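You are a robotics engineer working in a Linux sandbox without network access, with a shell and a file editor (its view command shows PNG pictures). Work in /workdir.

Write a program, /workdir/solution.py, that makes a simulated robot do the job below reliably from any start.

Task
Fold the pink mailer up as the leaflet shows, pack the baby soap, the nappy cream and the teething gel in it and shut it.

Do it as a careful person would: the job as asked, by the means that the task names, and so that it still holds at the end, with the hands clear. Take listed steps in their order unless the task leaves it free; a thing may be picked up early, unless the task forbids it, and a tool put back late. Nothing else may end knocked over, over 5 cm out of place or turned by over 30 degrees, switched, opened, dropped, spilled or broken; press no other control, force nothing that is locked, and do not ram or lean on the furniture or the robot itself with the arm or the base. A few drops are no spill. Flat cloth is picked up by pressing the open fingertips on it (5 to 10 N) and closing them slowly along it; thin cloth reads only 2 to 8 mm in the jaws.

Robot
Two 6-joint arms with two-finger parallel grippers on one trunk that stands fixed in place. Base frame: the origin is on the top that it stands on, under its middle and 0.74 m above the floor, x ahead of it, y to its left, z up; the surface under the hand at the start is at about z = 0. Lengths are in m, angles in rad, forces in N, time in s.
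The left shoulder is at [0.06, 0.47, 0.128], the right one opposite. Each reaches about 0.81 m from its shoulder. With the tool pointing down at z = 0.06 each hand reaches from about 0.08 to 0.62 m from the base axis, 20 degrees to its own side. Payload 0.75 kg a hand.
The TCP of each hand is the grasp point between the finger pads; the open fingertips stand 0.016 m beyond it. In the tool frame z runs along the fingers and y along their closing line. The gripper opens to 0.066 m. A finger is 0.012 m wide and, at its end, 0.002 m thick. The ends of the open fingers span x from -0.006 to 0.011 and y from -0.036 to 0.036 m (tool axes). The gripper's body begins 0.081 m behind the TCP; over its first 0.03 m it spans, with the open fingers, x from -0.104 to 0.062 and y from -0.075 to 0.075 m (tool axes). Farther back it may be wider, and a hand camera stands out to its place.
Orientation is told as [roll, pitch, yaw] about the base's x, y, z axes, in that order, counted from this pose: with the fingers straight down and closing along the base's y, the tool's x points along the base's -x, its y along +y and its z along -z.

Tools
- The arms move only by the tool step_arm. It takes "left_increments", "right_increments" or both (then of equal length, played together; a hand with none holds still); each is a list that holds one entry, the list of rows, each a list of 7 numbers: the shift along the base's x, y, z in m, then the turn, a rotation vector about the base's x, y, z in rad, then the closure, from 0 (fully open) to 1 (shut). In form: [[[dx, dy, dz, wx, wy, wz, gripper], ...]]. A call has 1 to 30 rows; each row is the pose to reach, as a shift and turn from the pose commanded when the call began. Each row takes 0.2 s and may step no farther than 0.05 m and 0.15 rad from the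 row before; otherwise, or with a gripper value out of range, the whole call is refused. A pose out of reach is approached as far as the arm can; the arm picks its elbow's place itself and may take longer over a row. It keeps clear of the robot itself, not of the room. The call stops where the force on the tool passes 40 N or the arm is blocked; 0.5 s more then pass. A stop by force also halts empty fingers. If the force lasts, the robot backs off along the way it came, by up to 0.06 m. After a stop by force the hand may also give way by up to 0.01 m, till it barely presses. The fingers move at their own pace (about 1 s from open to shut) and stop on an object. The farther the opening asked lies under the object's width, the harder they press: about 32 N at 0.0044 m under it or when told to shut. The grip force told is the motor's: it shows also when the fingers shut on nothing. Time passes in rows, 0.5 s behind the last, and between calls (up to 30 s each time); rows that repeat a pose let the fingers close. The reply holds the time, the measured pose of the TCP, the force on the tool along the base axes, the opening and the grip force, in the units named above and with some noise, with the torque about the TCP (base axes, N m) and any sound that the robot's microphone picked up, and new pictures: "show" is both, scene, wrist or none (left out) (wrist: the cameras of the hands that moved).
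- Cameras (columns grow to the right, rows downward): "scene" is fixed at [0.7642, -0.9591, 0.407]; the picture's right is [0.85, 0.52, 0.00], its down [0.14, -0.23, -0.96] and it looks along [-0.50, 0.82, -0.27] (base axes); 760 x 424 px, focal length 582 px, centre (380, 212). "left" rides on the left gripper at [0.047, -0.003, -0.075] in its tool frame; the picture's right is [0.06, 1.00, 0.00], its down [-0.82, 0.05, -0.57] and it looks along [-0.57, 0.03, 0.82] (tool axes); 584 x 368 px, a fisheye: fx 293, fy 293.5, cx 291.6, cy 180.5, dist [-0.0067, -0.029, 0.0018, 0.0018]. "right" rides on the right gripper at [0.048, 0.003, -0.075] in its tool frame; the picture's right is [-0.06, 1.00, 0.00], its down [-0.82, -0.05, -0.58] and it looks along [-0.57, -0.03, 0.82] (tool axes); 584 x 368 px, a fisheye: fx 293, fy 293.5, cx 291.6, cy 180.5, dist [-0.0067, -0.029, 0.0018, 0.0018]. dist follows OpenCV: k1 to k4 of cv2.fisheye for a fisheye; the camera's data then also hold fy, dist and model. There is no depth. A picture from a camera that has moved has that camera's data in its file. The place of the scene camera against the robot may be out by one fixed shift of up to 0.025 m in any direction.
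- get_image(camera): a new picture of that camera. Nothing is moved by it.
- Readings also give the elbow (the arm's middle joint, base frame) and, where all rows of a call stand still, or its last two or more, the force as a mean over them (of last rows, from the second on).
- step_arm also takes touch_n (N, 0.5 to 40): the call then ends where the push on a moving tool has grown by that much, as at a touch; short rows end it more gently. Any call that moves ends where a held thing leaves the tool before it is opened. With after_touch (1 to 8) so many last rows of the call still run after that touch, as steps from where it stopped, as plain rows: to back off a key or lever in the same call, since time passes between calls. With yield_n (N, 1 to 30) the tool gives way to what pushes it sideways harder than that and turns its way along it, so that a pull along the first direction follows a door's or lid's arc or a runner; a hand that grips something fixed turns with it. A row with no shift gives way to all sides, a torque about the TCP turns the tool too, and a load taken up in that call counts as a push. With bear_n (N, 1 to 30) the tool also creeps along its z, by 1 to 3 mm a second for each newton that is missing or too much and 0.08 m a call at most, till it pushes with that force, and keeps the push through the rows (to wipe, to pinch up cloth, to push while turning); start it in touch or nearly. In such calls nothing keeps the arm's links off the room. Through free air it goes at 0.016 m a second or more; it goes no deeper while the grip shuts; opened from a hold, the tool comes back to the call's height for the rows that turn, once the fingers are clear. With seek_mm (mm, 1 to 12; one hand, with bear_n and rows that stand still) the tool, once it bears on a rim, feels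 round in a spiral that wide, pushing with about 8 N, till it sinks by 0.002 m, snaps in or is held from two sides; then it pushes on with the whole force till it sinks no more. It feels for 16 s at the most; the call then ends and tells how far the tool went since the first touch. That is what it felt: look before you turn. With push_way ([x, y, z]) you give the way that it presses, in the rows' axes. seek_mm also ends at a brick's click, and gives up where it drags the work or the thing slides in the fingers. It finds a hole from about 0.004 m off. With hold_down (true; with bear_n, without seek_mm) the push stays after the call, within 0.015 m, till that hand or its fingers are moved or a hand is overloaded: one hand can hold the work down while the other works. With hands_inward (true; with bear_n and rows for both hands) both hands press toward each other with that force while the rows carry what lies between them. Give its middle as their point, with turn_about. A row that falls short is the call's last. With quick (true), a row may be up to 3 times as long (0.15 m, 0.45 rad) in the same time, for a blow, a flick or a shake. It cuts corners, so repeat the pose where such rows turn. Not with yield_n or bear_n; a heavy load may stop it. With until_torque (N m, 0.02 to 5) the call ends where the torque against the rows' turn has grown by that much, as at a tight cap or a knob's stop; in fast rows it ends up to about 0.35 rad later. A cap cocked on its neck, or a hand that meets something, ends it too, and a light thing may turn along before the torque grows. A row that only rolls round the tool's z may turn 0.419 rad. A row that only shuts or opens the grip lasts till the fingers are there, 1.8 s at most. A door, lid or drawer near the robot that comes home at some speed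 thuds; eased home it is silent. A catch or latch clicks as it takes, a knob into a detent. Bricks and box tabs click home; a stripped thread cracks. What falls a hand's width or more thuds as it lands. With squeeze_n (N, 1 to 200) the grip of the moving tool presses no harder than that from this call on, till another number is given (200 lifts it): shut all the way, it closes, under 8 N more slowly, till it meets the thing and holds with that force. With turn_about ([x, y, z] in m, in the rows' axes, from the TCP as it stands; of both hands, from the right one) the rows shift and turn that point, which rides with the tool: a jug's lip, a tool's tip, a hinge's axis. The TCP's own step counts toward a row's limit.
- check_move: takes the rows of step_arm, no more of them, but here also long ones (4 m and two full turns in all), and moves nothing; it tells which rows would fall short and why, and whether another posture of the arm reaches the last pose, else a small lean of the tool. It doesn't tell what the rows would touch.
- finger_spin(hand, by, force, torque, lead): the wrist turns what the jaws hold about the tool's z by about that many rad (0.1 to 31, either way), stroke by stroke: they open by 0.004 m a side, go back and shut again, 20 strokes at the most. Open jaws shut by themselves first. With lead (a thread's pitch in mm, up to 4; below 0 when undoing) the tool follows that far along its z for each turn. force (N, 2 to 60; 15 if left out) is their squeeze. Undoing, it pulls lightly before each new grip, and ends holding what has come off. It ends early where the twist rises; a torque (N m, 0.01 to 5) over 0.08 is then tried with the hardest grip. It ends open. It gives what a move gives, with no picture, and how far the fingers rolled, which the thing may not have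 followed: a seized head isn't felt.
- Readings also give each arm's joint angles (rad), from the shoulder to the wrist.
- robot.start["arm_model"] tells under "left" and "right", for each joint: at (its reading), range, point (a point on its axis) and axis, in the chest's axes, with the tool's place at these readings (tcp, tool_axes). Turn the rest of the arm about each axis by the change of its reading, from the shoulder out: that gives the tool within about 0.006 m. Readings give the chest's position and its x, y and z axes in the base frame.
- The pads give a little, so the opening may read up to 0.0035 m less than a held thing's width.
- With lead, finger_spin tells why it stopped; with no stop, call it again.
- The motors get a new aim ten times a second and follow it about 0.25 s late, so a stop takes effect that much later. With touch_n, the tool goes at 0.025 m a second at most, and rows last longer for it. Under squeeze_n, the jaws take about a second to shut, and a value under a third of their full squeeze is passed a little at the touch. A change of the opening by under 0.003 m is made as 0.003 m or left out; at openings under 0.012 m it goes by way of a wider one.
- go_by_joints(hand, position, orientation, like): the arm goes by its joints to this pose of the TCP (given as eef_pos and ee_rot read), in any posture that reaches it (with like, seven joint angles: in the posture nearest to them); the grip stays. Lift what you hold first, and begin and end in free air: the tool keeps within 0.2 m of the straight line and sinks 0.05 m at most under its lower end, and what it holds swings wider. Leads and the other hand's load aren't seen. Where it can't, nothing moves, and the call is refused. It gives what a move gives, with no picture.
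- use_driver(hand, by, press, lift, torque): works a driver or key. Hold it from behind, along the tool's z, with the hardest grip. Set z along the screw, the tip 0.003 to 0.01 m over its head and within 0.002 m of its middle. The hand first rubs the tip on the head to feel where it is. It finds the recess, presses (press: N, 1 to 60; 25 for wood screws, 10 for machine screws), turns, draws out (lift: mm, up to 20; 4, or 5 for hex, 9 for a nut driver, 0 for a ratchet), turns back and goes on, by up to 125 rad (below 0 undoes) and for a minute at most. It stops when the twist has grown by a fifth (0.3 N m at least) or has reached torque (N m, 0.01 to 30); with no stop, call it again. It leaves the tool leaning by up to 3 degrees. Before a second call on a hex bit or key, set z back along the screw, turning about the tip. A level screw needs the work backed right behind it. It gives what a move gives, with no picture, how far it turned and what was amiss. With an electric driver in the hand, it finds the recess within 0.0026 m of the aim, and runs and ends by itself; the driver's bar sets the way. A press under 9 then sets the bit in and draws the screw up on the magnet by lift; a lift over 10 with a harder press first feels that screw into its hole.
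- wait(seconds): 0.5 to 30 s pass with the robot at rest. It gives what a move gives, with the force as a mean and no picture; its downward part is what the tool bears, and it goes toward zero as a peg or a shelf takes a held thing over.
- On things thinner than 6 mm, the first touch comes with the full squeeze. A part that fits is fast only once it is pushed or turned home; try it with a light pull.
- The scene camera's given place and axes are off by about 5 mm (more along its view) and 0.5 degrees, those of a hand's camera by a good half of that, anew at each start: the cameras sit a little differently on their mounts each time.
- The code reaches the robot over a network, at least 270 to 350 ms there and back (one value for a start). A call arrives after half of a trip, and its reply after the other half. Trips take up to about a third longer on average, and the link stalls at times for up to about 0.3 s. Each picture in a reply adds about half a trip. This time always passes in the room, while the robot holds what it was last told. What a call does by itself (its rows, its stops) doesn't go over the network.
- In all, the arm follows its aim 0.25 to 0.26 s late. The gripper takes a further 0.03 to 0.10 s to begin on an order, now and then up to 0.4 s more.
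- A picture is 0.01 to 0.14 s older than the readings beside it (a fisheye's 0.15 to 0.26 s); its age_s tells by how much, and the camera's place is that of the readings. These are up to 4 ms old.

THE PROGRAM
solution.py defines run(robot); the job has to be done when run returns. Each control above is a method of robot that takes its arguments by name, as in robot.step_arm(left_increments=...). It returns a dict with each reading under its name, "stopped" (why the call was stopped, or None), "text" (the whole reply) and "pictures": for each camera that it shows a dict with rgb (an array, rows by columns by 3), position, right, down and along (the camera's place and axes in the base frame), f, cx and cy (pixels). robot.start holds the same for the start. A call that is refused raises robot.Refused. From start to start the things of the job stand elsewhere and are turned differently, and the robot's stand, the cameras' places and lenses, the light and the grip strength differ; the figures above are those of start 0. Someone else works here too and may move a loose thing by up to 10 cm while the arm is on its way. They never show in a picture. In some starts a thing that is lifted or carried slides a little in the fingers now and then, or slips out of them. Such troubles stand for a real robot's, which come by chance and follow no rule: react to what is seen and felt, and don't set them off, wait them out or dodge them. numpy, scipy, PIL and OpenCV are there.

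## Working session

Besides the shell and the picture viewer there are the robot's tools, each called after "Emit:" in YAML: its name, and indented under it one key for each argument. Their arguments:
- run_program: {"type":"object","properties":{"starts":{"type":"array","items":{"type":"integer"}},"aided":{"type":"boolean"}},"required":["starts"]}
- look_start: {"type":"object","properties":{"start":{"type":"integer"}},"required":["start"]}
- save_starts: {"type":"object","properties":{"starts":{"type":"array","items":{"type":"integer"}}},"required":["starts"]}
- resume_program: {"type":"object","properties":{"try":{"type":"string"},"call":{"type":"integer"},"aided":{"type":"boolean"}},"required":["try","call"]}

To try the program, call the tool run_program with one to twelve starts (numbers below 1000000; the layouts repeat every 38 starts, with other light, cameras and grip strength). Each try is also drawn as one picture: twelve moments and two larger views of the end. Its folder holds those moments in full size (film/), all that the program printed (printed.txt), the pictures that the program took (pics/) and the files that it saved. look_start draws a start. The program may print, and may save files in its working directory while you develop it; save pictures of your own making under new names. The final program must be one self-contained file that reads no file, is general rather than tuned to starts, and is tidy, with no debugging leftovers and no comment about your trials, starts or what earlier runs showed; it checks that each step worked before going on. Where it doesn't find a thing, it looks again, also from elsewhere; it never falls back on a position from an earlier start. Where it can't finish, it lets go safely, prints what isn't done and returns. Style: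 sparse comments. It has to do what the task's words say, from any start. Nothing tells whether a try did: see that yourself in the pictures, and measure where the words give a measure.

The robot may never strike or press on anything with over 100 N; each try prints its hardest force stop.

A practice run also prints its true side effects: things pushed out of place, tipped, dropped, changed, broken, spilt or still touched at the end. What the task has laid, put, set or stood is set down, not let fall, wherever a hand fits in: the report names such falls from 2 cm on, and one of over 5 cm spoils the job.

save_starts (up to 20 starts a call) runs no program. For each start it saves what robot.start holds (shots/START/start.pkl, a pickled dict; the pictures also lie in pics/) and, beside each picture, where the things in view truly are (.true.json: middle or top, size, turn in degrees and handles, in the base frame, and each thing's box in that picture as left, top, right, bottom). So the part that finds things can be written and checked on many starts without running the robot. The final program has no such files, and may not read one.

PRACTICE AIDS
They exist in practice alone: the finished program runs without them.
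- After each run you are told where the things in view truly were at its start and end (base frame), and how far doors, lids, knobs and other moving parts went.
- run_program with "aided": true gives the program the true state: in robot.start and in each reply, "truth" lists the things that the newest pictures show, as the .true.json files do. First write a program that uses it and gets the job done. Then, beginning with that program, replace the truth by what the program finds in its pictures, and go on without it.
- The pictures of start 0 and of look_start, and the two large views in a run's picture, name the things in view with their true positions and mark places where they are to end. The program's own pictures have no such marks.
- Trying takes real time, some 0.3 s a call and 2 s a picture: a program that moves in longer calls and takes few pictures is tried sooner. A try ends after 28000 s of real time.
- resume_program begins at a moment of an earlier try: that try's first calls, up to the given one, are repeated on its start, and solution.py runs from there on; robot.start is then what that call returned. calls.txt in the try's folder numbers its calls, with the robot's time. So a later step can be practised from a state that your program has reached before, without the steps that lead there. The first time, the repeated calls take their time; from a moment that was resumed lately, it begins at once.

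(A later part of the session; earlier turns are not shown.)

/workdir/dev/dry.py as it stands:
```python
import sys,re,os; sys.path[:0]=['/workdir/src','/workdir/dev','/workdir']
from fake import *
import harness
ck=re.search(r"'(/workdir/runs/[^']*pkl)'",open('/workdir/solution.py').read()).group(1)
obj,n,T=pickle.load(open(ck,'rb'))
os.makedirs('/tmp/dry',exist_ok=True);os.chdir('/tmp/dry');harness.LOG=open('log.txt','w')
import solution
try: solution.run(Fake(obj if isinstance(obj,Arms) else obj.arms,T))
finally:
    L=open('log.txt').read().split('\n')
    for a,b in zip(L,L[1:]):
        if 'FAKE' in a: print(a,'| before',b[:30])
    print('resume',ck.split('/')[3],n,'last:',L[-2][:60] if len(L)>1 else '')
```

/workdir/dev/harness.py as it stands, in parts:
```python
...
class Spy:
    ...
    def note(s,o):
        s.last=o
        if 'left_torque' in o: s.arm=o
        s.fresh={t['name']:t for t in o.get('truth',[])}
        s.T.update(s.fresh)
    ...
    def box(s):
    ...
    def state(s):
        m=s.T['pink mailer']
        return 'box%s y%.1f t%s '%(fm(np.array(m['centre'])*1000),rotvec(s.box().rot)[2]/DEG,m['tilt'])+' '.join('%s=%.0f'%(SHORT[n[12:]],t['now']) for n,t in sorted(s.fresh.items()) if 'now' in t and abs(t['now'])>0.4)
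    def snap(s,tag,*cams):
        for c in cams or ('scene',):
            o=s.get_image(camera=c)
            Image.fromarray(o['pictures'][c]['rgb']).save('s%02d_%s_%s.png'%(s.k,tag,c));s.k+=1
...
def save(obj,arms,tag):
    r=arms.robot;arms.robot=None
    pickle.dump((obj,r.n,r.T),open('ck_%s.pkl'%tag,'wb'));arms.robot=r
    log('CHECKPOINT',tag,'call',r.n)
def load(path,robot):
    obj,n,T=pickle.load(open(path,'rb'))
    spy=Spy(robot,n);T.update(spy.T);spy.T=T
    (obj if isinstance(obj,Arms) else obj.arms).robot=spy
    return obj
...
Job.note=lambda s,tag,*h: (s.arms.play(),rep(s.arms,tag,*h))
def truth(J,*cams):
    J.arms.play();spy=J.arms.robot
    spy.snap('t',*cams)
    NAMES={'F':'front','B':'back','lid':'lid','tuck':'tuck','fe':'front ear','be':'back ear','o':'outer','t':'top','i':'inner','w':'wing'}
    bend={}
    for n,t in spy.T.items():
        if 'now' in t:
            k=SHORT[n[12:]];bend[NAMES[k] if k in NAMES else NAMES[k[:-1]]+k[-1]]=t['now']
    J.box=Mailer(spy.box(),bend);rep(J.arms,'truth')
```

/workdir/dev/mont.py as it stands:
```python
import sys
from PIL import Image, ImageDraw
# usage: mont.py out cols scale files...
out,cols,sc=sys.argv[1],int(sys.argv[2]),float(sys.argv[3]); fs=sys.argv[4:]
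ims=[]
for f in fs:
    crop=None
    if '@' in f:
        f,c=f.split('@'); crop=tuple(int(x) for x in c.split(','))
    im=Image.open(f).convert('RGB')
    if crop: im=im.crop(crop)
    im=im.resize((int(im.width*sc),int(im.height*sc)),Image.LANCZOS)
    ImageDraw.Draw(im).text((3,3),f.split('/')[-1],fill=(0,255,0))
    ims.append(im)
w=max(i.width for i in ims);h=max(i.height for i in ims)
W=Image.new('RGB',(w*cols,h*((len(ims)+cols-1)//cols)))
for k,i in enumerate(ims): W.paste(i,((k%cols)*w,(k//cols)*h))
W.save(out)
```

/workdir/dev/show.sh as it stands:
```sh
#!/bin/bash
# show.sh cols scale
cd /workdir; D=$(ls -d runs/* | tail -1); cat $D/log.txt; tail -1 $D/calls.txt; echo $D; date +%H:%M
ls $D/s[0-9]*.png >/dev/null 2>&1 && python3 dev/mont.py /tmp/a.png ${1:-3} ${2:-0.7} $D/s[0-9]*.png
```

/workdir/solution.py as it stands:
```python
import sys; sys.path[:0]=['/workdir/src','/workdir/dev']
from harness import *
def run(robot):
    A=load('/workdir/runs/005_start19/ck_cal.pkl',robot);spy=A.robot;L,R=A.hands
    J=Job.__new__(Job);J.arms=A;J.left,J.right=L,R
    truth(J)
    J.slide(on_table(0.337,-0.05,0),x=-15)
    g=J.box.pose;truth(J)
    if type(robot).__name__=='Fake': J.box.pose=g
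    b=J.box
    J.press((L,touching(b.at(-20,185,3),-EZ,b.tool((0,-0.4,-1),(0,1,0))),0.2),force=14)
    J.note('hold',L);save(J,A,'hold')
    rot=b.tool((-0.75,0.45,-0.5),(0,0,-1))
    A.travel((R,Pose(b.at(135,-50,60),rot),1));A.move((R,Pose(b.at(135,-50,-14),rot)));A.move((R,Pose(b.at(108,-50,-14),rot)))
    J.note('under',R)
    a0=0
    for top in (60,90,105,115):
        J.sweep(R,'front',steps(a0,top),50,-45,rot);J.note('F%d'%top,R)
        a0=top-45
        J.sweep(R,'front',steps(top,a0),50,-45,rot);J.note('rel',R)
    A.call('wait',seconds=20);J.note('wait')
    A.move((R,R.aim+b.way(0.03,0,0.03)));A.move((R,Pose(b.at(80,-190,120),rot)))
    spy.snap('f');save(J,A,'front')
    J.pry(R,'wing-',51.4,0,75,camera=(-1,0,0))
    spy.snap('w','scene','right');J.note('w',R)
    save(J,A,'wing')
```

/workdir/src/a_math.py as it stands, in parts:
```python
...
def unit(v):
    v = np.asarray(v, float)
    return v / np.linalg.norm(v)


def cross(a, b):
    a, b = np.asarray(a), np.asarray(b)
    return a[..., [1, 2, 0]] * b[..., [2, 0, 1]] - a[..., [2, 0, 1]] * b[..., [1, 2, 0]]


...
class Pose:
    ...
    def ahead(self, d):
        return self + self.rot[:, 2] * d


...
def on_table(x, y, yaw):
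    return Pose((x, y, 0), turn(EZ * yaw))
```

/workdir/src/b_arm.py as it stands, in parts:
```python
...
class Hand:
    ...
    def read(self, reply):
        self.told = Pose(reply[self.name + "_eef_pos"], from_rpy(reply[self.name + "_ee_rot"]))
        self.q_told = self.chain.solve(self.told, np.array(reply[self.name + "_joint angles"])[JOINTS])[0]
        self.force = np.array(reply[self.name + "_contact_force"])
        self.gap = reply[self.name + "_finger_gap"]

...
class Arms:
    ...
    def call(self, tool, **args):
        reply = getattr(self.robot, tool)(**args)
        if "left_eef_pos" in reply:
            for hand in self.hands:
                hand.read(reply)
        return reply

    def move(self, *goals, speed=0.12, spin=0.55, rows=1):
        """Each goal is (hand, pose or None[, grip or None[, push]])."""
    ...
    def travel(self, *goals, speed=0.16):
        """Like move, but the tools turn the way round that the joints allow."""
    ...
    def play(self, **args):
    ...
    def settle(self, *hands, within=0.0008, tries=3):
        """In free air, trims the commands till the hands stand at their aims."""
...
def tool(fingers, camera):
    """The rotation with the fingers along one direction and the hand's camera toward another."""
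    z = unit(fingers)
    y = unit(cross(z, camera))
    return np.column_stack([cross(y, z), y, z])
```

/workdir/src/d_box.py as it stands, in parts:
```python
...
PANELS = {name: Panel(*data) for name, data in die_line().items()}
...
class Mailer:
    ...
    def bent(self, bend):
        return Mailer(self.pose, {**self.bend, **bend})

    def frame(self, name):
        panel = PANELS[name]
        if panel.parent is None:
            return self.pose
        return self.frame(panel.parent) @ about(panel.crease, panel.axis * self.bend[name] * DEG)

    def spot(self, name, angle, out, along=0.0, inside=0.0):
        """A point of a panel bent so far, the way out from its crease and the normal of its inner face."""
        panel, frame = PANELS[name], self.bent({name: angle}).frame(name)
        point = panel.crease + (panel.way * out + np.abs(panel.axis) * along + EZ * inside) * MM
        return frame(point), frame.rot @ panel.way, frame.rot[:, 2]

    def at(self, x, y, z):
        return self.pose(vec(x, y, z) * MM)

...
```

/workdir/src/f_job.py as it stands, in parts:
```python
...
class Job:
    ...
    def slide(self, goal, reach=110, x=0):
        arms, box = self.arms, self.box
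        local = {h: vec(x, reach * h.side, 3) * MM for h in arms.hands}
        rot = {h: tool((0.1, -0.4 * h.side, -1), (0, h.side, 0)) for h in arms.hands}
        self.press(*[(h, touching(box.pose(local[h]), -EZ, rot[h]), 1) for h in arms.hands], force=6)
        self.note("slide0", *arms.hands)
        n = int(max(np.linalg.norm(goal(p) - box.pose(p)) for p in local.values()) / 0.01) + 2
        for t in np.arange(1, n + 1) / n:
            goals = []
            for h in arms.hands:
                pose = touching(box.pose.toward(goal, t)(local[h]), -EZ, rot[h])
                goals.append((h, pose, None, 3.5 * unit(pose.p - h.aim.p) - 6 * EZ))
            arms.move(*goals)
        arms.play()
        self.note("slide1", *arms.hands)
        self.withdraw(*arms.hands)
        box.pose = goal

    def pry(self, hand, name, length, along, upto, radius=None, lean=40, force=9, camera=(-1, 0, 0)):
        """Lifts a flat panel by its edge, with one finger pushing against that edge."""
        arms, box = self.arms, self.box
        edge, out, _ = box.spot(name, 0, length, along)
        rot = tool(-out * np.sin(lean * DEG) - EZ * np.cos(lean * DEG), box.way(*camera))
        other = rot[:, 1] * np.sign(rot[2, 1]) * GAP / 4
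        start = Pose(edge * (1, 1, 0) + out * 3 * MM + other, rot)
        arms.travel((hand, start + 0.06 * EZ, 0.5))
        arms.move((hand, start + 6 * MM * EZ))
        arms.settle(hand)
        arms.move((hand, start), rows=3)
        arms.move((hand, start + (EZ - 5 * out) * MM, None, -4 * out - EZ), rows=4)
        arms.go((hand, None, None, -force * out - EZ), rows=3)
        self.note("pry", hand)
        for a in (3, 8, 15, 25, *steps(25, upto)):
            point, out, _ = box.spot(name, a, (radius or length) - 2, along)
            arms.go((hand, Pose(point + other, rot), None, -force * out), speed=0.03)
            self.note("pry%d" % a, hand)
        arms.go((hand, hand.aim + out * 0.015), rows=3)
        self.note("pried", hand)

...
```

```bash
cd /workdir && for r in 009 010 011; do echo == $r; sed -n 3,40p runs/${r}_start19/solution.py; cut -c1-190 runs/${r}_start19/log.txt | tail -22; done
```

```text
== 009
def run(robot):
    A=load('/workdir/runs/006_start19/ck_lift.pkl',robot);spy=A.robot;L,R=A.hands
    B=spy.box()
    P=lambda x,y,z,f=(0,0,-1),j=(-1,0,0):B@Pose(vec(x,y,z)*MM,tool(f,j))
    Q=lambda y,z,f=(0,1.0,-1):P(0,y,z,f,(0,1,0))@Pose((0,0.0165,0))
    F=lambda y,z:B.rot@vec(0,y,z)
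    A.move((R,Q(-229,30),0.5),rows=5);A.move((R,Q(-229,6)));A.settle(R);rep(A,'above',R)
    A.go((R,Q(-229,0)),speed=0.02);rep(A,'down',R)
    A.go((R,Q(-224,1),None,F(4,-1)),rows=4);rep(A,'in',R)
    A.go((R,Q(-224,1),None,F(9,-1)),rows=4);rep(A,'in',R)
    for a in (2,4,8,15):
        c,s=np.cos(a*DEG),np.sin(a*DEG)
        A.go((R,Q(-98-126*c,1+126*s),None,F(9*c,-9*s)),speed=0.02)
        rep(A,'lift',R)
    spy.snap('lift','scene','right');rep(A,'lift',R,L)
    save(A,A,'lift')
[92] above r at [   1.1 -218.8   17.1] err [ 1.1 -1.5 -0.6] F [ 0.7  0.4 -1.6] gap 33.3 | box [0.232, 0.011, 0.002] yaw 113.0 tilt 0 
[93] down r at [   1.9 -219.    13.8] err [ 1.9 -1.7  2.1] F [ 1.2 -1.   4.7] gap 33.0 | box [0.232, 0.011, 0.002] yaw 113.0 tilt 0 
[94] in r at [   0.6 -214.2   13.7] err [ 0.6 -1.9  1.1] F [-0.4 -4.4  0.1] gap 33.6 | box [0.232, 0.011, 0.002] yaw 113.0 tilt 0 
[95] in r at [   1.1 -213.8   14.5] err [ 1.1 -1.5  1.8] F [-0.7 -9.6 -0.4] gap 34.2 | box [0.232, 0.011, 0.002] yaw 113.0 tilt 0 
[96] lift r at [   1.1 -213.7   20.6] err [ 1.1 -1.4  3.6] F [-1.3 -8.7 -2.2] gap 34.2 | box [0.232, 0.011, 0.002] yaw 113.0 tilt 0 i-=2 o-=1 t-=2
[97] lift r at [   1.5 -213.1   25. ] err [ 1.5 -1.1  3.6] F [-1.3 -7.5 -2.2] gap 34.1 | box [0.232, 0.011, 0.002] yaw 113.0 tilt 0 i-=4 o-=1 t-=4
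[98] lift r at [   1.2 -211.3   33.7] err [ 1.2 -0.2  3.5] F [-1.2 -7.4 -1.8] gap 33.9 | box [0.232, 0.011, 0.002] yaw 113.0 tilt 0 i-=8 o-=1 t-=8
[99] lift r at [   1.1 -207.4   48.1] err [1.1 0.7 2.8] F [ 1.  -5.1 -1.3] gap 33.8 | box [0.232, 0.011, 0.002] yaw 113.0 tilt 0 i-=11 o-=5 t-=11
[101] lift r at [   1.1 -207.4   48.1] err [1.1 0.7 2.8] F [ 1.  -5.1 -1.3] gap 33.8 | l at [-1.  29.8  4.2] err [-0.6  0.7  2.2] F [-0.4 -0.1 22.3] gap 65.9 | box [0.232, 0.011, 0.002] yaw 
CHECKPOINT lift call 101
== 010
def run(robot):
    A=load('/workdir/runs/009_start19/ck_lift.pkl',robot);spy=A.robot;L,R=A.hands
    B=spy.box()
    P=lambda x,y,z,f=(0,0,-1),j=(-1,0,0):B@Pose(vec(x,y,z)*MM,tool(f,j))
    A.go((R,R.aim+B.rot@vec(0,-0.04,0.0)),speed=0.05);spy.snap('a');rep(A,'released',R)
    Q=lambda r,a,f=(0,1,-1):P(0,-98-r*np.cos(a*DEG)-4*np.sin(a*DEG),1.5+r*np.sin(a*DEG)-4*np.cos(a*DEG),f)
    A.move((R,Q(160,15),1));A.move((R,Q(150,5)));A.move((R,Q(110,6)));A.play();rep(A,'under',R)
    for a in (10,20,30): A.move((R,Q(110,a)))
    A.play();rep(A,'30',R)
    A.go((R,Q(150,20)));rep(A,'rel',R)
    A.move((R,Q(90,15)))
    for a in (20,30,40,50,60): A.move((R,Q(90,a)))
    A.play();rep(A,'60',R)
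    A.go((R,Q(120,20)));rep(A,'rel',R)
    for top in (90,110,130,150):
        A.move((R,Q(50,30)))
        for a in range(40,top+1,10): A.move((R,Q(45,a)),speed=0.06)
        A.play();rep(A,str(top),R)
        if top==110:
            A.call('wait',seconds=10);rep(A,'held',R)
        A.move((R,Q(55,top-50)));A.go((R,Q(90,30)));rep(A,'rel',R)
        A.call('wait',seconds=3);rep(A,'wait3',R)
        A.call('wait',seconds=20);rep(A,'wait20',R)
    spy.snap('end','scene','right')
    save(A,A,'lift')
[105] 30 r at [   1.8 -196.    53.7] err [ 1.8 -0.7  0.7] F [ 0.6  0.5 -2.1] gap 0.0 | box [0.232, 0.011, 0.002] yaw 113.0 tilt 0 o-=0
[106] rel r at [  -0.9 -243.    48.6] err [-0.9 -2.6 -0.4] F [0.1 0.7 0.3] gap 0.0 | box [0.232, 0.011, 0.002] yaw 113.0 tilt 0 o-=0
[107] 60 r at [   1.2 -147.3   77.3] err [ 1.2 -0.9 -0.2] F [-0.  -0.5 -2.4] gap 0.0 | box [0.232, 0.011, 0.002] yaw 113.0 tilt 0 o-=0
[108] rel r at [   0.1 -213.3   38.6] err [ 0.1 -1.2 -0.2] F [ 0.1 -0.2  0.3] gap 0.0 | box [0.232, 0.011, 0.002] yaw 113.0 tilt 0 o-=0
[109] 90 r at [   2.8 -104.5   48.3] err [ 2.8 -2.5  1.8] F [-2.2 -1.7  1.1] gap 0.0 | box [0.232, 0.011, 0.002] yaw 113.0 tilt 0 o-=0
[110] rel r at [   0.4 -179.1   42.4] err [ 0.4 -1.2 -0.6] F [ 2.7  0.6 -0.6] gap 0.0 | box [0.232, 0.011, 0.002] yaw 113.0 tilt 0 o-=0
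[111] wait3 r at [  -0.3 -179.1   42.7] err [-0.3 -1.2 -0.3] F [ 2.1  0.6 -1.3] gap 0.0 | box [0.232, 0.011, 0.002] yaw 113.0 tilt 0 o-=0
[112] wait20 r at [  -1.2 -179.3   44. ] err [-1.2 -1.4  1. ] F [ 1.  -0.2  0.3] gap 0.0 | box [0.232, 0.011, 0.002] yaw 113.0 tilt 0 o-=0
[113] 110 r at [  0.9 -87.7  44.7] err [ 0.9 -1.4 -0.4] F [-2.  -1.   1.3] gap 0.0 | box [0.232, 0.011, 0.002] yaw 113.0 tilt 0 o-=0
[114] held r at [  2.4 -87.1  45. ] err [ 2.4 -0.7 -0.1] F [-0.9 -0.9  0.7] gap 0.0 | box [0.232, 0.011, 0.002] yaw 113.0 tilt 0 o-=0
[115] rel r at [   0.2 -179.8   43.3] err [ 0.2 -1.9  0.2] F [ 2.5  0.8 -1.3] gap 0.0 | box [0.232, 0.011, 0.002] yaw 113.0 tilt 0 o-=0
[116] wait3 r at [  -0.6 -179.9   43.5] err [-0.6 -2.   0.4] F [ 1.8  1.1 -1.6] gap 0.0 | box [0.232, 0.011, 0.002] yaw 113.0 tilt 0 o-=0
[117] wait20 r at [  -2.1 -180.4   44.7] err [-2.1 -2.4  1.7] F [ 0.6 -0.4 -0.1] gap 0.0 | box [0.232, 0.011, 0.002] yaw 113.0 tilt 0 
[118] 130 r at [  1.6 -73.5  38.8] err [ 1.6 -1.4  0.3] F [-2.1 -0.9  0.6] gap 0.0 | box [0.232, 0.011, 0.002] yaw 113.0 tilt 0 
[119] rel r at [   1.5 -179.2   43.3] err [ 1.5 -1.3  0.2] F [ 2.   0.3 -0.7] gap 0.0 | box [0.232, 0.011, 0.002] yaw 113.0 tilt 0 
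[120] wait3 r at [  -0.  -179.5   43.2] err [-0.  -1.6  0.2] F [ 1.2  0.1 -1.6] gap 0.0 | box [0.232, 0.011, 0.002] yaw 113.0 tilt 0 
[121] wait20 r at [  -3.8 -179.6   43.8] err [-0.7 -1.7  0.7] F [ 0.5  0.6 -1. ] gap 0.0 | box [0.232, 0.011, 0.002] yaw 114.0 tilt 0 
[122] 150 r at [  0.5 -62.9  28.6] err [ 1.5 -1.9  1.2] F [-1.1 -0.5  0.8] gap 0.0 | box [0.232, 0.011, 0.002] yaw 114.0 tilt 0 
[123] rel r at [  -2.7 -178.9   42.8] err [ 0.4 -0.9 -0.2] F [ 2.8  0.5 -1.4] gap 0.0 | box [0.232, 0.011, 0.002] yaw 114.0 tilt 0 
[124] wait3 r at [  -4.  -179.9   42.3] err [-0.9 -2.  -0.7] F [ 2.6  0.2 -1.8] gap 0.0 | box [0.232, 0.011, 0.002] yaw 114.0 tilt 0 
[125] wait20 r at [  -5.  -179.9   43.8] err [-1.9 -2.   0.8] F [ 0.5 -0.  -1. ] gap 0.0 | box [0.232, 0.011, 0.002] yaw 114.0 tilt 0 
CHECKPOINT lift call 127
== 011
def run(robot):
    A=load('/workdir/runs/009_start19/ck_lift.pkl',robot);spy=A.robot;L,R=A.hands
    B=spy.box()
    P=lambda x,y,z,f=(0,0,-1),j=(-1,0,0):B@Pose(vec(x,y,z)*MM,tool(f,j))
    Q=lambda y,z,f=(0,1.0,-1):P(0,y,z,f,(0,1,0))@Pose((0,0.0165,0))
    F=lambda y,z:B.rot@vec(0,y,z)
    for a,r in ((20,121),(25,119),(30,117),(40,114),(50,112),(60,110),(70,108)):
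        c,s=np.cos(a*DEG),np.sin(a*DEG)
        A.go((R,Q(-98-r*c,1+r*s),None,F(4*c,-4*s)),speed=0.03)
        rep(A,'lift',R)
    spy.snap('a')
    A.go((R,R.aim+B.rot@vec(0,-0.1,0.03)),speed=0.05);spy.snap('a');rep(A,'released',R)
    o=spy.T['pink mailer left outer wall']['now']
    if o<15: return
    Q=lambda r,a,f=(0,1,-1):P(0,-98-r*np.cos(a*DEG)-4*np.sin(a*DEG),1.5+r*np.sin(a*DEG)-4*np.cos(a*DEG),f)
    A.move((R,Q(160,25),1));A.move((R,Q(150,5)));A.move((R,Q(90,8)));A.play();rep(A,'under',R)
    for a in (20,30,40,50,60,70,80,90): A.move((R,Q(80,a)))
    A.play();rep(A,'60',R)
    A.go((R,Q(120,20)));rep(A,'rel',R)
    for top in (90,110,130,150):
        A.move((R,Q(50,30)))
        for a in range(40,top+1,10): A.move((R,Q(45,a)),speed=0.06)
        A.play();rep(A,str(top),R)
        if top==110:
            A.call('wait',seconds=10);rep(A,'held',R)
        A.move((R,Q(55,top-50)));A.go((R,Q(90,30)));rep(A,'rel',R)
        A.call('wait',seconds=20);rep(A,'wait20',R)
    spy.snap('end','scene','right')
    save(A,A,'lift')
[102] lift r at [   1.3 -204.1   54.1] err [ 1.3 -4.1  0.1] F [-2.6 -5.2 -0.9] gap 33.8 | box [0.232, 0.011, 0.002] yaw 113.0 tilt 0 i-=12 o-=6 t-=13
[103] lift r at [  -2.1 -198.9   63.4] err [ 1.2 -4.7  0.4] F [-2.5 -5.8  0. ] gap 33.8 | box [0.232, 0.011, 0.002] yaw 114.0 tilt 0 i-=15 o-=8 t-=17
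[104] lift r at [  -2.  -190.4   71.6] err [ 1.3 -2.7  0.5] F [-0.8 -2.7 -1.7] gap 33.6 | box [0.232, 0.011, 0.002] yaw 114.0 tilt 0 i-=15 o-=8 t-=28
[105] lift r at [  -2.4 -175.4   85.5] err [ 0.7 -1.7 -0.5] F [ 0.8 -2.  -0.9] gap 33.4 | box [0.232, 0.011, 0.002] yaw 114.0 tilt 0 i-=15 o-=11 t-=40
[106] lift r at [  -5.9 -156.9   96.2] err [-3.1  1.4 -2.2] F [ 1.1  0.1 -1. ] gap 33.3 | box [0.232, 0.011, 0.002] yaw 114.0 tilt 0 i-=-2 t-=13
[107] lift r at [  -3.8 -140.8  105.2] err [-1.3  0.5 -2.7] F [ 0.6 -0.8 -1.4] gap 33.3 | box [0.232, 0.011, 0.002] yaw 114.0 tilt 0 i-=-2 t-=13
[108] lift r at [  -2.3 -124.5  110.3] err [-0.1 -1.3 -3.9] F [-1.7 -1.1  0. ] gap 33.3 | box [0.232, 0.011, 0.002] yaw 114.0 tilt 0 i-=-2 t-=13
[111] released r at [  -3.1 -223.3  144.3] err [ 0.8 -0.1  0.1] F [-0.4 -0.2 -1.3] gap 33.3 | box [0.232, 0.011, 0.002] yaw 114.0 tilt 0 i-=-2 t-=13
```

```bash
cd /workdir && sed -i 's/b.tool((-0.75,0.45,-0.5),(0,0,-1))/b.tool((-0.5,0.7,-0.5),(0,0,-1))/' solution.py && python3 dev/dry.py
```

```text
resume 005_start19 16 last: CHECKPOINT wing call 51
```

Emit:
resume_program:
  try: "005_start19"
  call: 16
  aided: true

```text
start 19: the program crashed; ended at 43 s after 6 calls; force stops 0; side effects: gift box right inner is still touched; picture: runs/012_start19/film.png
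truly, at the start (base frame, m): pink mailer middle [0.192, -0.014, 0.002], turned 110.0 degrees; baby soap middle [0.185, 0.296, 0.014], turned 98.0 degrees; pink mailer inside top [0.189, -0.015, 0.003], turned 110.0 degrees; nappy cream middle [0.104, 0.284, 0.014], turned 98.0 degrees; teething gel middle [0.025, 0.273, 0.013], turned 98.0 degrees; pink mailer front wall middle [0.274, 0.016, 0.002], turned to 0.0 degrees (shut 90.0, open 0.0); pink mailer left front ear middle [0.314, -0.097, 0.002], turned to -0.0 degrees (shut 90.0, open 0.0); pink mailer right front ear middle [0.232, 0.128, 0.002], turned to -0.0 degrees (shut 90.0, open 0.0); pink mailer left outer wall middle [0.237, -0.135, 0.002], turned to -0.0 degrees (shut 90.0, open 0.0); pink mailer left wall top middle [0.248, -0.167, 0.002], turned to 0.0 degrees (shut 90.0, open 0.0); pink mailer right outer wall middle [0.148, 0.107, 0.002], turned to -0.0 degrees (shut 90.0, open 0.0); pink mailer back wall middle [0.111, -0.044, 0.002], turned to -0.0 degrees (shut 90.0, open 0.0); pink mailer left inner wall middle [0.26, -0.198, 0.002], turned to 0.0 degrees (shut 90.0, open 0.0); pink mailer right wall top middle [0.137, 0.139, 0.002], turned to 0.0 degrees (shut 90.0, open 0.0); pink mailer left back ear middle [0.153, -0.156, 0.002], turned to 0.0 degrees (shut 90.0, open 0.0); pink mailer right back ear middle [0.071, 0.069, 0.002], turned to 0.0 degrees (shut 90.0, open 0.0)
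truly, at the end (base frame, m): pink mailer middle [0.323, -0.041, 0.002], turned 98.0 degrees; baby soap middle [0.185, 0.296, 0.014], turned 98.0 degrees; pink mailer inside top [0.319, -0.041, 0.003], turned 98.0 degrees; nappy cream middle [0.104, 0.284, 0.014], turned 98.0 degrees; teething gel middle [0.025, 0.273, 0.013], turned 98.0 degrees; pink mailer right inner wall middle [0.295, 0.153, 0.001], turned to 0.3 degrees (shut 90.0, open 0.0); pink mailer right wall top middle [0.3, 0.12, 0.001], turned to -0.3 degrees (shut 90.0, open 0.0); pink mailer right outer wall middle [0.304, 0.087, 0.002], turned to -0.0 degrees (shut 90.0, open 0.0); pink mailer right back ear middle [0.221, 0.066, 0.002], turned to 0.1 degrees (shut 90.0, open 0.0); pink mailer left wall top middle [0.346, -0.202, 0.002], turned to 0.3 degrees (shut 90.0, open 0.0); pink mailer left outer wall middle [0.341, -0.169, 0.002], turned to 0.0 degrees (shut 90.0, open 0.0); pink mailer left inner wall middle [0.35, -0.235, 0.002], turned to -0.0 degrees (shut 90.0, open 0.0); pink mailer left back ear middle [0.255, -0.172, 0.002], turned to 0.1 degrees (shut 90.0, open 0.0); pink mailer right front ear middle [0.39, 0.09, 0.002], turned to 0.1 degrees (shut 90.0, open 0.0); pink mailer left front ear middle [0.424, -0.147, 0.002], turned to 0.1 degrees (shut 90.0, open 0.0); pink mailer right lid wing middle [0.136, 0.043, 0.002], turned to 0.0 degrees (shut 90.0, open 0.0)
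truly, parts that move: pink mailer front wall turns from 90 (shut) to 0 (open) degrees: 0 at the start, 0 to 0.1 on the way, 0.1 at the end; pink mailer left front ear turns from 90 (shut) to 0 (open) degrees: -0 at the start, -0 to 0.1 on the way, 0.1 at the end; pink mailer right front ear turns from 90 (shut) to 0 (open) degrees: -0 at the start, -0 to 0.1 on the way, 0.1 at the end; pink mailer left outer wall turns from 90 (shut) to 0 (open) degrees: -0 at the start, -0 to -0 on the way, 0 at the end; pink mailer left wall top turns from 90 (shut) to 0 (open) degrees: 0 at the start, 0 to 0.3 on the way, 0.3 at the end; pink mailer right outer wall turns from 90 (shut) to 0 (open) degrees: -0 at the start, -0 to -0 on the way, -0 at the end; pink mailer back wall turns from 90 (shut) to 0 (open) degrees: -0 at the start, -0 to -0 on the way, 0 at the end; pink mailer left inner wall turns from 90 (shut) to 0 (open) degrees: 0 at the start, 0 to 0 on the way, -0 at the end
Traceback (most recent call last):
  File "solution.py", line 14, in run
    A.travel((R,Pose(b.at(135,-50,60),rot),1));A.move((R,Pose(b.at(135,-50,-14),rot)));A.move((R,Pose(b.at(108,-50,-14),rot)))
                                               ~~~~~~^^^^^^^^^^^^^^^^^^^^^^^^^^^^^^^^^
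  File "/workdir/src/b_arm.py", line 143, in move
    row[hand] = (hand.command(a.toward(b, t), push_a + t * (push_b - push_a)), hand.grip)
                 ~~~~~~~~~~~~^^^^^^^^^^^^^^^^^^^^^^^^^^^^^^^^^^^^^^^^^^^^^^^^
  File "/workdir/src/b_arm.py", line 101, in command
    raise Trouble(f"the {self.name} hand can't reach {aim.p.round(3)}")
a_math.Trouble: the right hand can't reach [ 0.5 -0.1 -0. ]
```

```bash
cd /workdir && bash dev/show.sh 2 1.0
```

```text
[17] truth box(192,-14,2) y20.0 t0 
[18] slide0 l@(-14,112,4) e(0.7,2.5,-1.4) F(0,5,15) g0.0 | r@(-16,-111,5) e(-1.3,-0.9,-0.6) F(-1,-2,13) g0.0 | box(192,-14,2) y20.0 t0 
[19] slide1 l@(14,99,4) e(-0.4,-0.8,-0.8) F(-4,3,6) g0.0 | r@(-16,-117,5) e(1.1,0.2,-0.1) F(-2,1,6) g0.0 | box(322,-41,2) y8.2 t0 
[21] truth box(323,-41,2) y7.9 t0 
[22] hold l@(-21,188,4) e(-1.3,3.0,-0.7) F(-4,9,28) g52.3 | box(323,-41,2) y7.9 t0 
CHECKPOINT hold call 22
22 42.4 s step_arm
runs/012_start19
08:48
```

View /tmp/a.png

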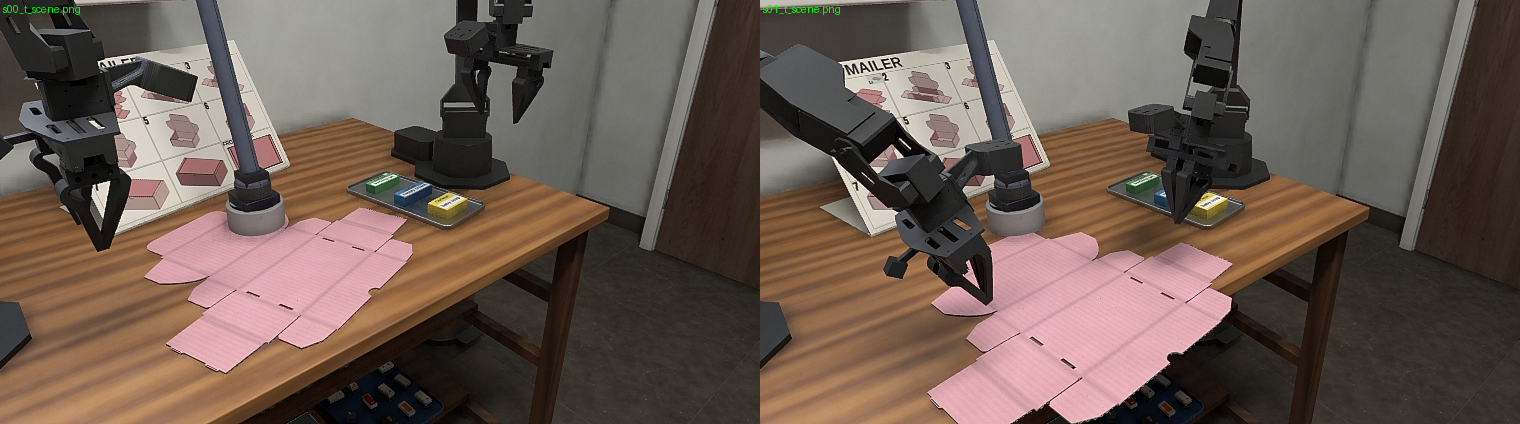

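```bash
cd /workdir && python3 - <<'E'
s=open('solution.py').read()
s=s.replace("""    J.slide(on_table(0.337,-0.05,0),x=-15)
    g=J.box.pose;truth(J)
    if type(robot).__name__=='Fake': J.box.pose=g
""","""    for k in range(2):
        J.slide(on_table(0.32,-0.075,0),x=-15)
        g=J.box.pose;truth(J)
        if type(robot).__name__=='Fake': J.box.pose=g
""")
open('solution.py','w').write(s)
E
python3 dev/dry.py
```

```text
resume 005_start19 16 last: [22] slide0 l@(121,11,0) e(-1.6,3.3,-5.6) F(0,0,0) g0.0 | r@/workdir/src/a_math.py:23: RuntimeWarning: invalid value encountered in divide
  return v / np.linalg.norm(v)
Traceback (most recent call last):
  File "/workdir/dev/dry.py", line 8, in <module>
    try: solution.run(Fake(obj if isinstance(obj,Arms) else obj.arms,T))
         ~~~~~~~~~~~~^^^^^^^^^^^^^^^^^^^^^^^^^^^^^^^^^^^^^^^^^^^^^^^^^^^
  File "/workdir/solution.py", line 8, in run
    J.slide(on_table(0.32,-0.075,0),x=-15)
    ~~~~~~~^^^^^^^^^^^^^^^^^^^^^^^^^^^^^^^
  File "/workdir/src/f_job.py", line 46, in slide
    arms.play()
    ~~~~~~~~~^^
  File "/workdir/src/b_arm.py", line 162, in play
    n = max(int(max(np.linalg.norm(row[h][0].p - last[h][0].p) / 0.048,
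  File "/workdir/src/b_arm.py", line 162, in <genexpr>
    n = max(int(max(np.linalg.norm(row[h][0].p - last[h][0].p) / 0.048,
            ~~~^^^^^^^^^^^^^^^^^^^^^^^^^^^^^^^^^^^^^^^^^^^^^^^^^^^^^^^^
ValueError: cannot convert float NaN to integer
```

Emit:
resume_program:
  try: "005_start19"
  call: 16
  aided: true

```text
start 19: the program ran to its end; ended at 119 s after 37 calls; force stops 0; side effects: gift box right inner is still touched; picture: runs/013_start19/film.png
truly, at the start (base frame, m): pink mailer middle [0.192, -0.014, 0.002], turned 110.0 degrees; baby soap middle [0.185, 0.296, 0.014], turned 98.0 degrees; pink mailer inside top [0.189, -0.015, 0.003], turned 110.0 degrees; nappy cream middle [0.104, 0.284, 0.014], turned 98.0 degrees; teething gel middle [0.025, 0.273, 0.013], turned 98.0 degrees; pink mailer front wall middle [0.274, 0.016, 0.002], turned to 0.0 degrees (shut 90.0, open 0.0); pink mailer left front ear middle [0.314, -0.097, 0.002], turned to -0.0 degrees (shut 90.0, open 0.0); pink mailer right front ear middle [0.232, 0.128, 0.002], turned to -0.0 degrees (shut 90.0, open 0.0); pink mailer left outer wall middle [0.237, -0.135, 0.002], turned to -0.0 degrees (shut 90.0, open 0.0); pink mailer left wall top middle [0.248, -0.167, 0.002], turned to 0.0 degrees (shut 90.0, open 0.0); pink mailer right outer wall middle [0.148, 0.107, 0.002], turned to -0.0 degrees (shut 90.0, open 0.0); pink mailer back wall middle [0.111, -0.044, 0.002], turned to -0.0 degrees (shut 90.0, open 0.0); pink mailer left inner wall middle [0.26, -0.198, 0.002], turned to 0.0 degrees (shut 90.0, open 0.0); pink mailer right wall top middle [0.137, 0.139, 0.002], turned to 0.0 degrees (shut 90.0, open 0.0); pink mailer left back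 ear middle [0.153, -0.156, 0.002], turned to 0.0 degrees (shut 90.0, open 0.0); pink mailer right back ear middle [0.071, 0.069, 0.002], turned to 0.0 degrees (shut 90.0, open 0.0)
truly, at the end (base frame, m): pink mailer middle [0.302, -0.081, 0.002], turned 87.0 degrees; baby soap middle [0.185, 0.296, 0.014], turned 98.0 degrees; pink mailer inside top [0.298, -0.081, 0.003], turned 87.0 degrees; nappy cream middle [0.104, 0.284, 0.014], turned 98.0 degrees; teething gel middle [0.025, 0.273, 0.013], turned 98.0 degrees; pink mailer right inner wall middle [0.311, 0.115, 0.001], turned to 0.6 degrees (shut 90.0, open 0.0); pink mailer right wall top middle [0.31, 0.081, 0.002], turned to -0.6 degrees (shut 90.0, open 0.0); pink mailer right outer wall middle [0.308, 0.048, 0.002], turned to -0.0 degrees (shut 90.0, open 0.0); pink mailer left lid wing middle [0.124, -0.183, 0.002], turned to 0.1 degrees (shut 90.0, open 0.0); pink mailer right back ear middle [0.222, 0.042, 0.002], turned to 0.3 degrees (shut 90.0, open 0.0); pink mailer left back ear middle [0.211, -0.197, 0.002], turned to 0.0 degrees (shut 90.0, open 0.0); pink mailer right front ear middle [0.393, 0.035, 0.002], turned to 0.0 degrees (shut 90.0, open 0.0); pink mailer lid middle [0.13, -0.073, 0.002], turned to 0.1 degrees (shut 90.0, open 0.0); pink mailer back wall middle [0.215, -0.077, 0.002], turned to 0.0 degrees (shut 90.0, open 0.0); pink mailer tuck flap middle [0.048, -0.07, 0.002], turned to 0.1 degrees (shut 90.0, open 0.0); pink mailer right lid wing middle [0.134, 0.036, 0.002], turned to 1.0 degrees (shut 90.0, open 0.0)
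truly, parts that move: pink mailer front wall turns from 90 (shut) to 0 (open) degrees: 0 at the start, 0 to 1.5 on the way, 1 at the end; pink mailer left front ear turns from 90 (shut) to 0 (open) degrees: -0 at the start, -0 to 0.1 on the way, -0 at the end; pink mailer right front ear turns from 90 (shut) to 0 (open) degrees: -0 at the start, -0 to -0 on the way, 0 at the end; pink mailer left outer wall turns from 90 (shut) to 0 (open) degrees: -0 at the start, -0 to 0.3 on the way, 0.2 at the end; pink mailer left wall top turns from 90 (shut) to 0 (open) degrees: 0 at the start, 0 to 0.2 on the way, -0 at the end; pink mailer right outer wall turns from 90 (shut) to 0 (open) degrees: -0 at the start, -0 to 2.8 on the way, -0 at the end; pink mailer back wall turns from 90 (shut) to 0 (open) degrees: -0 at the start, -0 to -0 on the way, 0 at the end; pink mailer left inner wall turns from 90 (shut) to 0 (open) degrees: 0 at the start, -0.5 to 0 on the way, -0.5 at the end
```

```bash
cd /workdir && bash dev/show.sh 3 0.7
```

```text
[17] truth box(192,-14,2) y20.0 t0 
[18] slide0 l@(-14,112,4) e(0.8,2.5,-1.3) F(0,6,16) g0.0 | r@(-17,-111,5) e(-1.8,-0.5,-0.6) F(0,-1,13) g0.0 | box(192,-14,2) y20.0 t0 
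[19] slide1 l@(9,98,4) e(-0.5,-0.1,-1.0) F(-4,4,6) g0.0 | r@(-15,-118,5) e(0.9,1.6,-0.1) F(-3,1,10) g0.0 | box(307,-64,2) y6.8 t0 
[21] truth box(307,-64,2) y7.0 t0 
[22] slide0 l@(-13,114,4) e(1.8,3.6,-1.4) F(-2,8,17) g0.0 | r@(-16,-110,5) e(-0.9,-0.1,-0.2) F(-2,-3,17) g0.0 | box(307,-64,2) y7.0 t0 
[23] slide1 l@(-10,111,4) e(-1.1,-0.6,-1.0) F(-4,4,7) g0.0 | r@(-17,-111,5) e(-0.4,-2.1,0.1) F(0,2,6) g0.0 | box(317,-76,2) y2.0 t0 
[25] truth box(317,-77,2) y1.4 t0 
[26] hold l@(-20,187,4) e(-0.5,1.0,-0.7) F(-1,1,22) g52.2 | box(317,-78,2) y1.4 t0 
CHECKPOINT hold call 26
[27] under r@(118,-50,-13) e(4.7,-3.1,0.6) F(6,0,-2) g0.0 | box(313,-79,3) y0.3 t0 i+=1
[28] F60 r@(117,-46,41) e(12.0,-7.6,-0.4) F(7,-1,-2) g0.0 | box(302,-77,39) y-2.7 t15 F=2 i+=6 w+=1 o+=3 t+=6
[29] rel r@(125,-32,9) e(0.2,0.3,1.1) F(-3,-3,0) g0.0 | box(302,-81,2) y-2.6 t0 F=1 i+=1 w+=1 t+=-1
[30] F90 r@(80,-36,51) e(-0.2,-0.2,-1.0) F(3,2,-2) g0.0 | box(302,-81,2) y-2.7 t0 F=1 i-=-0 i+=1 w+=1 t+=-1
[31] rel r@(115,-33,33) e(-0.2,0.7,1.6) F(-4,0,1) g0.0 | box(302,-81,2) y-2.7 t0 F=1 i-=-0 i+=1 w+=1 t+=-1
[32] F105 r@(65,-37,52) e(-0.5,-0.3,1.4) F(4,2,-1) g0.0 | box(302,-81,2) y-2.6 t0 F=1 i+=1 w+=1 t+=-1
[33] rel r@(105,-34,42) e(-0.4,0.4,0.7) F(-4,-2,1) g0.0 | box(302,-81,2) y-2.7 t0 F=1 i-=-0 i+=1 w+=1 t+=-1
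[34] F115 r@(57,-38,48) e(-0.1,-0.3,-0.2) F(3,1,-2) g0.0 | box(302,-81,2) y-2.6 t0 F=1 i-=-0 i+=1 t+=-1
[35] rel r@(98,-35,47) e(-0.1,-0.3,0.8) F(-3,-1,0) g0.0 | box(302,-81,2) y-2.7 t0 F=1 i-=-0 i+=1 w+=1 t+=-1
[36] wait box(302,-81,2) y-2.9 t0 F=1 i-=-0 i+=1 w+=1 t+=-1
CHECKPOINT front call 37
[41] pry r@(-159,-125,16) e(0.6,7.0,4.0) F(-1,0,0) g33.3 | box(302,-81,2) y-2.6 t0 i+=1 t+=-1
[42] pry3 r@(-160,-124,20) e(0.5,8.0,5.5) F(0,0,-2) g33.3 | box(302,-81,2) y-2.6 t0 i+=1 t+=-1
[43] pry8 r@(-159,-125,24) e(0.8,6.5,4.6) F(0,1,-2) g33.3 | box(302,-81,2) y-2.6 t0 i+=1 t+=-1
[44] pry15 r@(-160,-124,30) e(-0.1,5.7,4.9) F(1,0,-2) g33.3 | box(302,-81,2) y-2.6 t0 i+=1 t+=-1
[45] pry25 r@(-160,-123,36) e(0.4,3.9,2.8) F(0,0,-1) g33.3 | box(302,-81,2) y-2.6 t0 i+=1 t+=-1
[46] pry35 r@(-160,-120,43) e(0.3,2.9,2.1) F(1,0,-1) g33.3 | box(302,-81,2) y-2.6 t0 i+=1 t+=-1
[47] pry45 r@(-162,-116,47) e(-0.6,1.5,0.3) F(0,-1,0) g33.3 | box(302,-81,2) y-2.6 t0 i+=1 t+=-1
[48] pry55 r@(-162,-111,51) e(-0.4,-0.5,-1.6) F(0,0,0) g33.3 | box(302,-81,2) y-2.6 t0 i+=1 t+=-1
[49] pry65 r@(-162,-105,53) e(0.3,-2.0,-4.3) F(0,-2,0) g33.3 | box(302,-81,2) y-2.6 t0 i+=1 t+=-1
[50] pry75 r@(-163,-98,54) e(-0.2,-3.0,-5.7) F(1,-2,0) g33.3 | box(302,-81,2) y-2.6 t0 i+=1 t+=-1
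[51] pried r@(-161,-99,75) e(1.1,0.8,1.1) F(-1,1,-1) g33.3 | box(302,-81,2) y-2.7 t0 i+=1 w+=1 t+=-1
[53] w r@(-161,-99,75) e(1.1,0.8,1.1) F(-1,1,-1) g33.3 | box(302,-81,2) y-2.7 t0 i+=1 w+=1 t+=-1
CHECKPOINT wing call 53
53 118.5 s get_image
runs/013_start19
08:51
```

View /tmp/a.png

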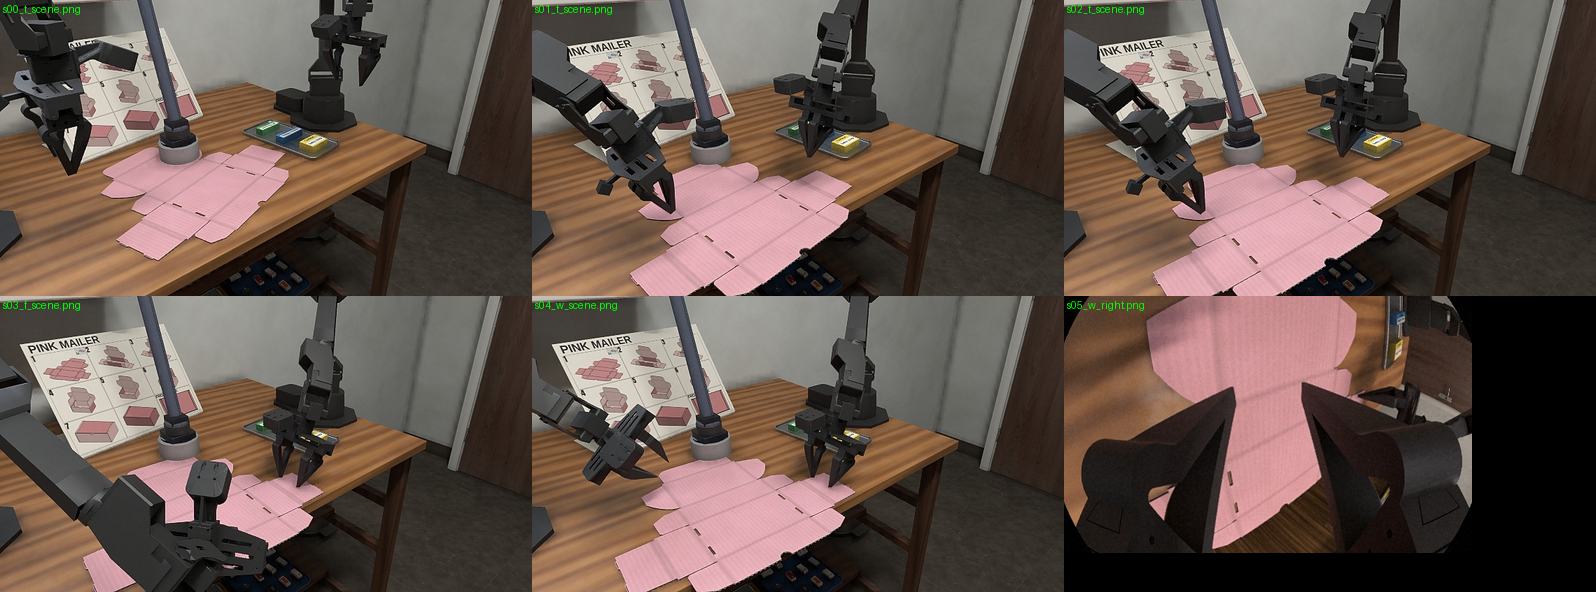

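```bash
cd /workdir && python3 - <<'E'
s=open('src/f_job.py').read()
s=s.replace("3.5 * unit(pose.p - h.aim.p)","3.5 * unit(pose.p - h.aim.p + 1e-9)")
s=s.replace("""            arms.go((hand, Pose(point + other, rot), None, -force * out), speed=0.03)
            self.note("pry%d" % a, hand)
""","""            arms.move((hand, Pose(point + other, rot), None, -force * out), speed=0.03)
            if a in (15, upto): self.note("pry%d" % a, hand)
""")
s+='''
    def pinch(self, hand, name, out, along, slant, camera, back=0.05):
        """Takes a panel between the jaws, the fingers lying in its plane."""
        arms, box = self.arms, self.box
        point, way, normal = box.spot(name, box.bend[name], out, along)
        crease = box.frame(name).rot @ np.abs(PANELS[name].axis)
        fingers = -way * np.cos(slant * DEG) + crease * np.sin(slant * DEG)
        side = cross(normal, fingers)
        pose = Pose(point, tool(fingers, side * np.sign(side @ box.way(*camera))))
        arms.travel((hand, pose.ahead(-back), 0.5))
        arms.move((hand, pose), speed=0.08)
        arms.settle(hand)
        arms.go((hand, None, 1), rows=5)
        self.note("pinch", hand)
        return box.frame(name).inv() @ pose

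    def carry(self, hand, name, hold, bend):
        start = dict(self.box.bend)
        n = int(max(abs(bend[k] - start[k]) for k in bend) / 6) + 1
        for t in np.arange(1, n + 1) / n:
            self.box = self.box.bent({k: start[k] + t * (bend[k] - start[k]) for k in bend})
            self.arms.move((hand, self.box.frame(name) @ hold))
        self.note("carry", hand)
'''
open('src/f_job.py','w').write(s)
s=open('dev/harness.py').read()
s=s.replace("""    J.arms.play();spy=J.arms.robot
    spy.snap('t',*cams)
""","""    J.arms.play();spy=J.arms.robot
    if type(spy.r).__name__=='Fake' and getattr(J,'box',None):
        J.box=J.box.bent(guess or {});return
    spy.snap('t',*cams)
""").replace("def truth(J,*cams):","def truth(J,*cams,guess=None):").replace("abs(t['now'])>0.4","abs(t['now'])>1.5")
open('dev/harness.py','w').write(s)
E
cat > solution.py <<'E'
import sys; sys.path[:0]=['/workdir/src','/workdir/dev']
from harness import *
def run(robot):
    J=load('/workdir/runs/013_start19/ck_hold.pkl',robot);A=J.arms;spy=A.robot;L,R=A.hands
    truth(J);b=J.box
    A.travel((R,Pose(b.at(140,-110,70),b.tool((-0.64,0.77,-0.3),(-1,-1,0)))))
    g=J.pinch(R,'front',42,-60,50,(0,-1,0))
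    for a in (45,112): J.carry(R,'front',g,{'front':a})
    A.go((R,None,0.1),rows=5);J.note('open',R)
    truth(J)
    A.move((R,R.aim+0.06*EZ));J.note('off',R)
    save(J,A,'front')
    A.travel((R,Pose(b.at(-100,-170,90),b.tool((0,0.6,-0.8),(1,0,0)))))
    J.pry(R,'wing-',51.4,0,75,camera=(1,0,0))
    truth(J,guess={'wing-':50})
    save(J,A,'wing')
    if J.box.bend['wing-']<35: return
    g=J.pinch(R,'wing-',32,0,0,(1,0,0),back=0.035)
    J.carry(R,'wing-',g,{'back':30})
    J.carry(R,'wing-',g,{'back':90,'wing-':10})
    J.carry(R,'wing-',g,{'back':115,'lid':-20,'wing-':0})
    truth(J)
    J.carry(R,'wing-',g,{'back':90,'lid':0,'wing-':10})
    A.go((R,None,0.1),rows=5);J.note('open',R)
    A.move((R,R.aim.ahead(-0.05)));J.note('off',R)
    A.call('wait',seconds=20)
    truth(J)
    save(J,A,'back')
E
python3 dev/dry.py
```

```text
resume 013_start19 26 last: Traceback (most recent call last):
  File "/workdir/dev/dry.py", line 8, in <module>
    try: solution.run(Fake(obj if isinstance(obj,Arms) else obj.arms,T))
         ~~~~~~~~~~~~^^^^^^^^^^^^^^^^^^^^^^^^^^^^^^^^^^^^^^^^^^^^^^^^^^^
  File "/workdir/solution.py", line 7, in run
    g=J.pinch(R,'front',42,-60,50,(0,-1,0))
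  File "/workdir/src/f_job.py", line 85, in pinch
    arms.travel((hand, pose.ahead(-back), 0.5))
    ~~~~~~~~~~~^^^^^^^^^^^^^^^^^^^^^^^^^^^^^^^^
  File "/workdir/src/b_arm.py", line 153, in travel
    self.move(*goals, speed=speed)
    ~~~~~~~~~^^^^^^^^^^^^^^^^^^^^^
  File "/workdir/src/b_arm.py", line 143, in move
    row[hand] = (hand.command(a.toward(b, t), push_a + t * (push_b - push_a)), hand.grip)
                 ~~~~~~~~~~~~^^^^^^^^^^^^^^^^^^^^^^^^^^^^^^^^^^^^^^^^^^^^^^^^
  File "/workdir/src/b_arm.py", line 101, in command
    raise Trouble(f"the {self.name} hand can't reach {aim.p.round(3)}")
a_math.Trouble: the right hand can't reach [ 0.5 -0.2  0. ]
```

```bash
cd /workdir && sed -i 's/raise Trouble(f"the {self.name} hand can.t reach {aim.p.round(3)}")/raise Trouble(f"the {self.name} hand cannot reach {aim.p.round(3).tolist()}, joints {q.round(2).tolist()}")/' src/b_arm.py && python3 dev/dry.py 2>&1 | tail -1; python3 - <<'E'
import sys; sys.path[:0]=['/workdir/src','/workdir/dev']
from harness import *
J,n,T=pickle.load(open('/workdir/runs/013_start19/ck_hold.pkl','rb'))
c=J.right.chain
np.set_printoptions(precision=3)
print(c.low,c.high,c.at);print(c.points);print(c.axes)
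E
```

```text
a_math.Trouble: the right hand cannot reach [0.45, -0.172, 0.002], joints [0.25, 1.2, 0.92, 1.29, 1.96, -0.65]
[-3.054 -1.815  0.035 -3.054 -1.833 -3.054] [3.054 1.222 3.107 3.054 2.199 3.054] [1.122 0.745 0.499 0.001 1.916 1.119]
[[ 0.06  -0.47   0.08 ]
 [ 0.06  -0.47   0.128]
 [ 0.167 -0.247  0.308]
 [ 0.249 -0.077  0.372]
 [ 0.291  0.009  0.404]
 [ 0.29   0.007  0.3  ]]
[[ 0.     0.     1.   ]
 [-0.901  0.434  0.   ]
 [-0.901  0.434  0.   ]
 [ 0.411  0.853  0.321]
 [-0.901  0.434  0.001]
 [-0.009 -0.016 -1.   ]]
```

```bash
cd /workdir && python3 - <<'E'
s=open('src/f_job.py').read()
s=s.replace("camera, back=0.05):","camera, back=0.04, grip=0.5):").replace("pose.ahead(-back), 0.5)","pose.ahead(-back), grip)")
open('src/f_job.py','w').write(s)
s=open('solution.py').read()
s=s.replace("g=J.pinch(R,'front',42,-60,50,(0,-1,0))","J.box.bend['front']=15;g=J.pinch(R,'front',45,-60,55,(0,-1,0),grip=0)")
open('solution.py','w').write(s)
E
python3 dev/dry.py 2>&1 | tail -4
```

```text
                 ~~~~~~~~~~~~^^^^^^^^^^^^^^^^^^^^^^^^^^^^^^^^^^^^^^^^^^^^^^^^
  File "/workdir/src/b_arm.py", line 101, in command
    raise Trouble(f"the {self.name} hand cannot reach {aim.p.round(3).tolist()}, joints {q.round(2).tolist()}")
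a_math.Trouble: the right hand cannot reach [0.221, -0.25, 0.09], joints [0.51, -0.41, 2.56, 0.8, 0.83, 3.03]
```

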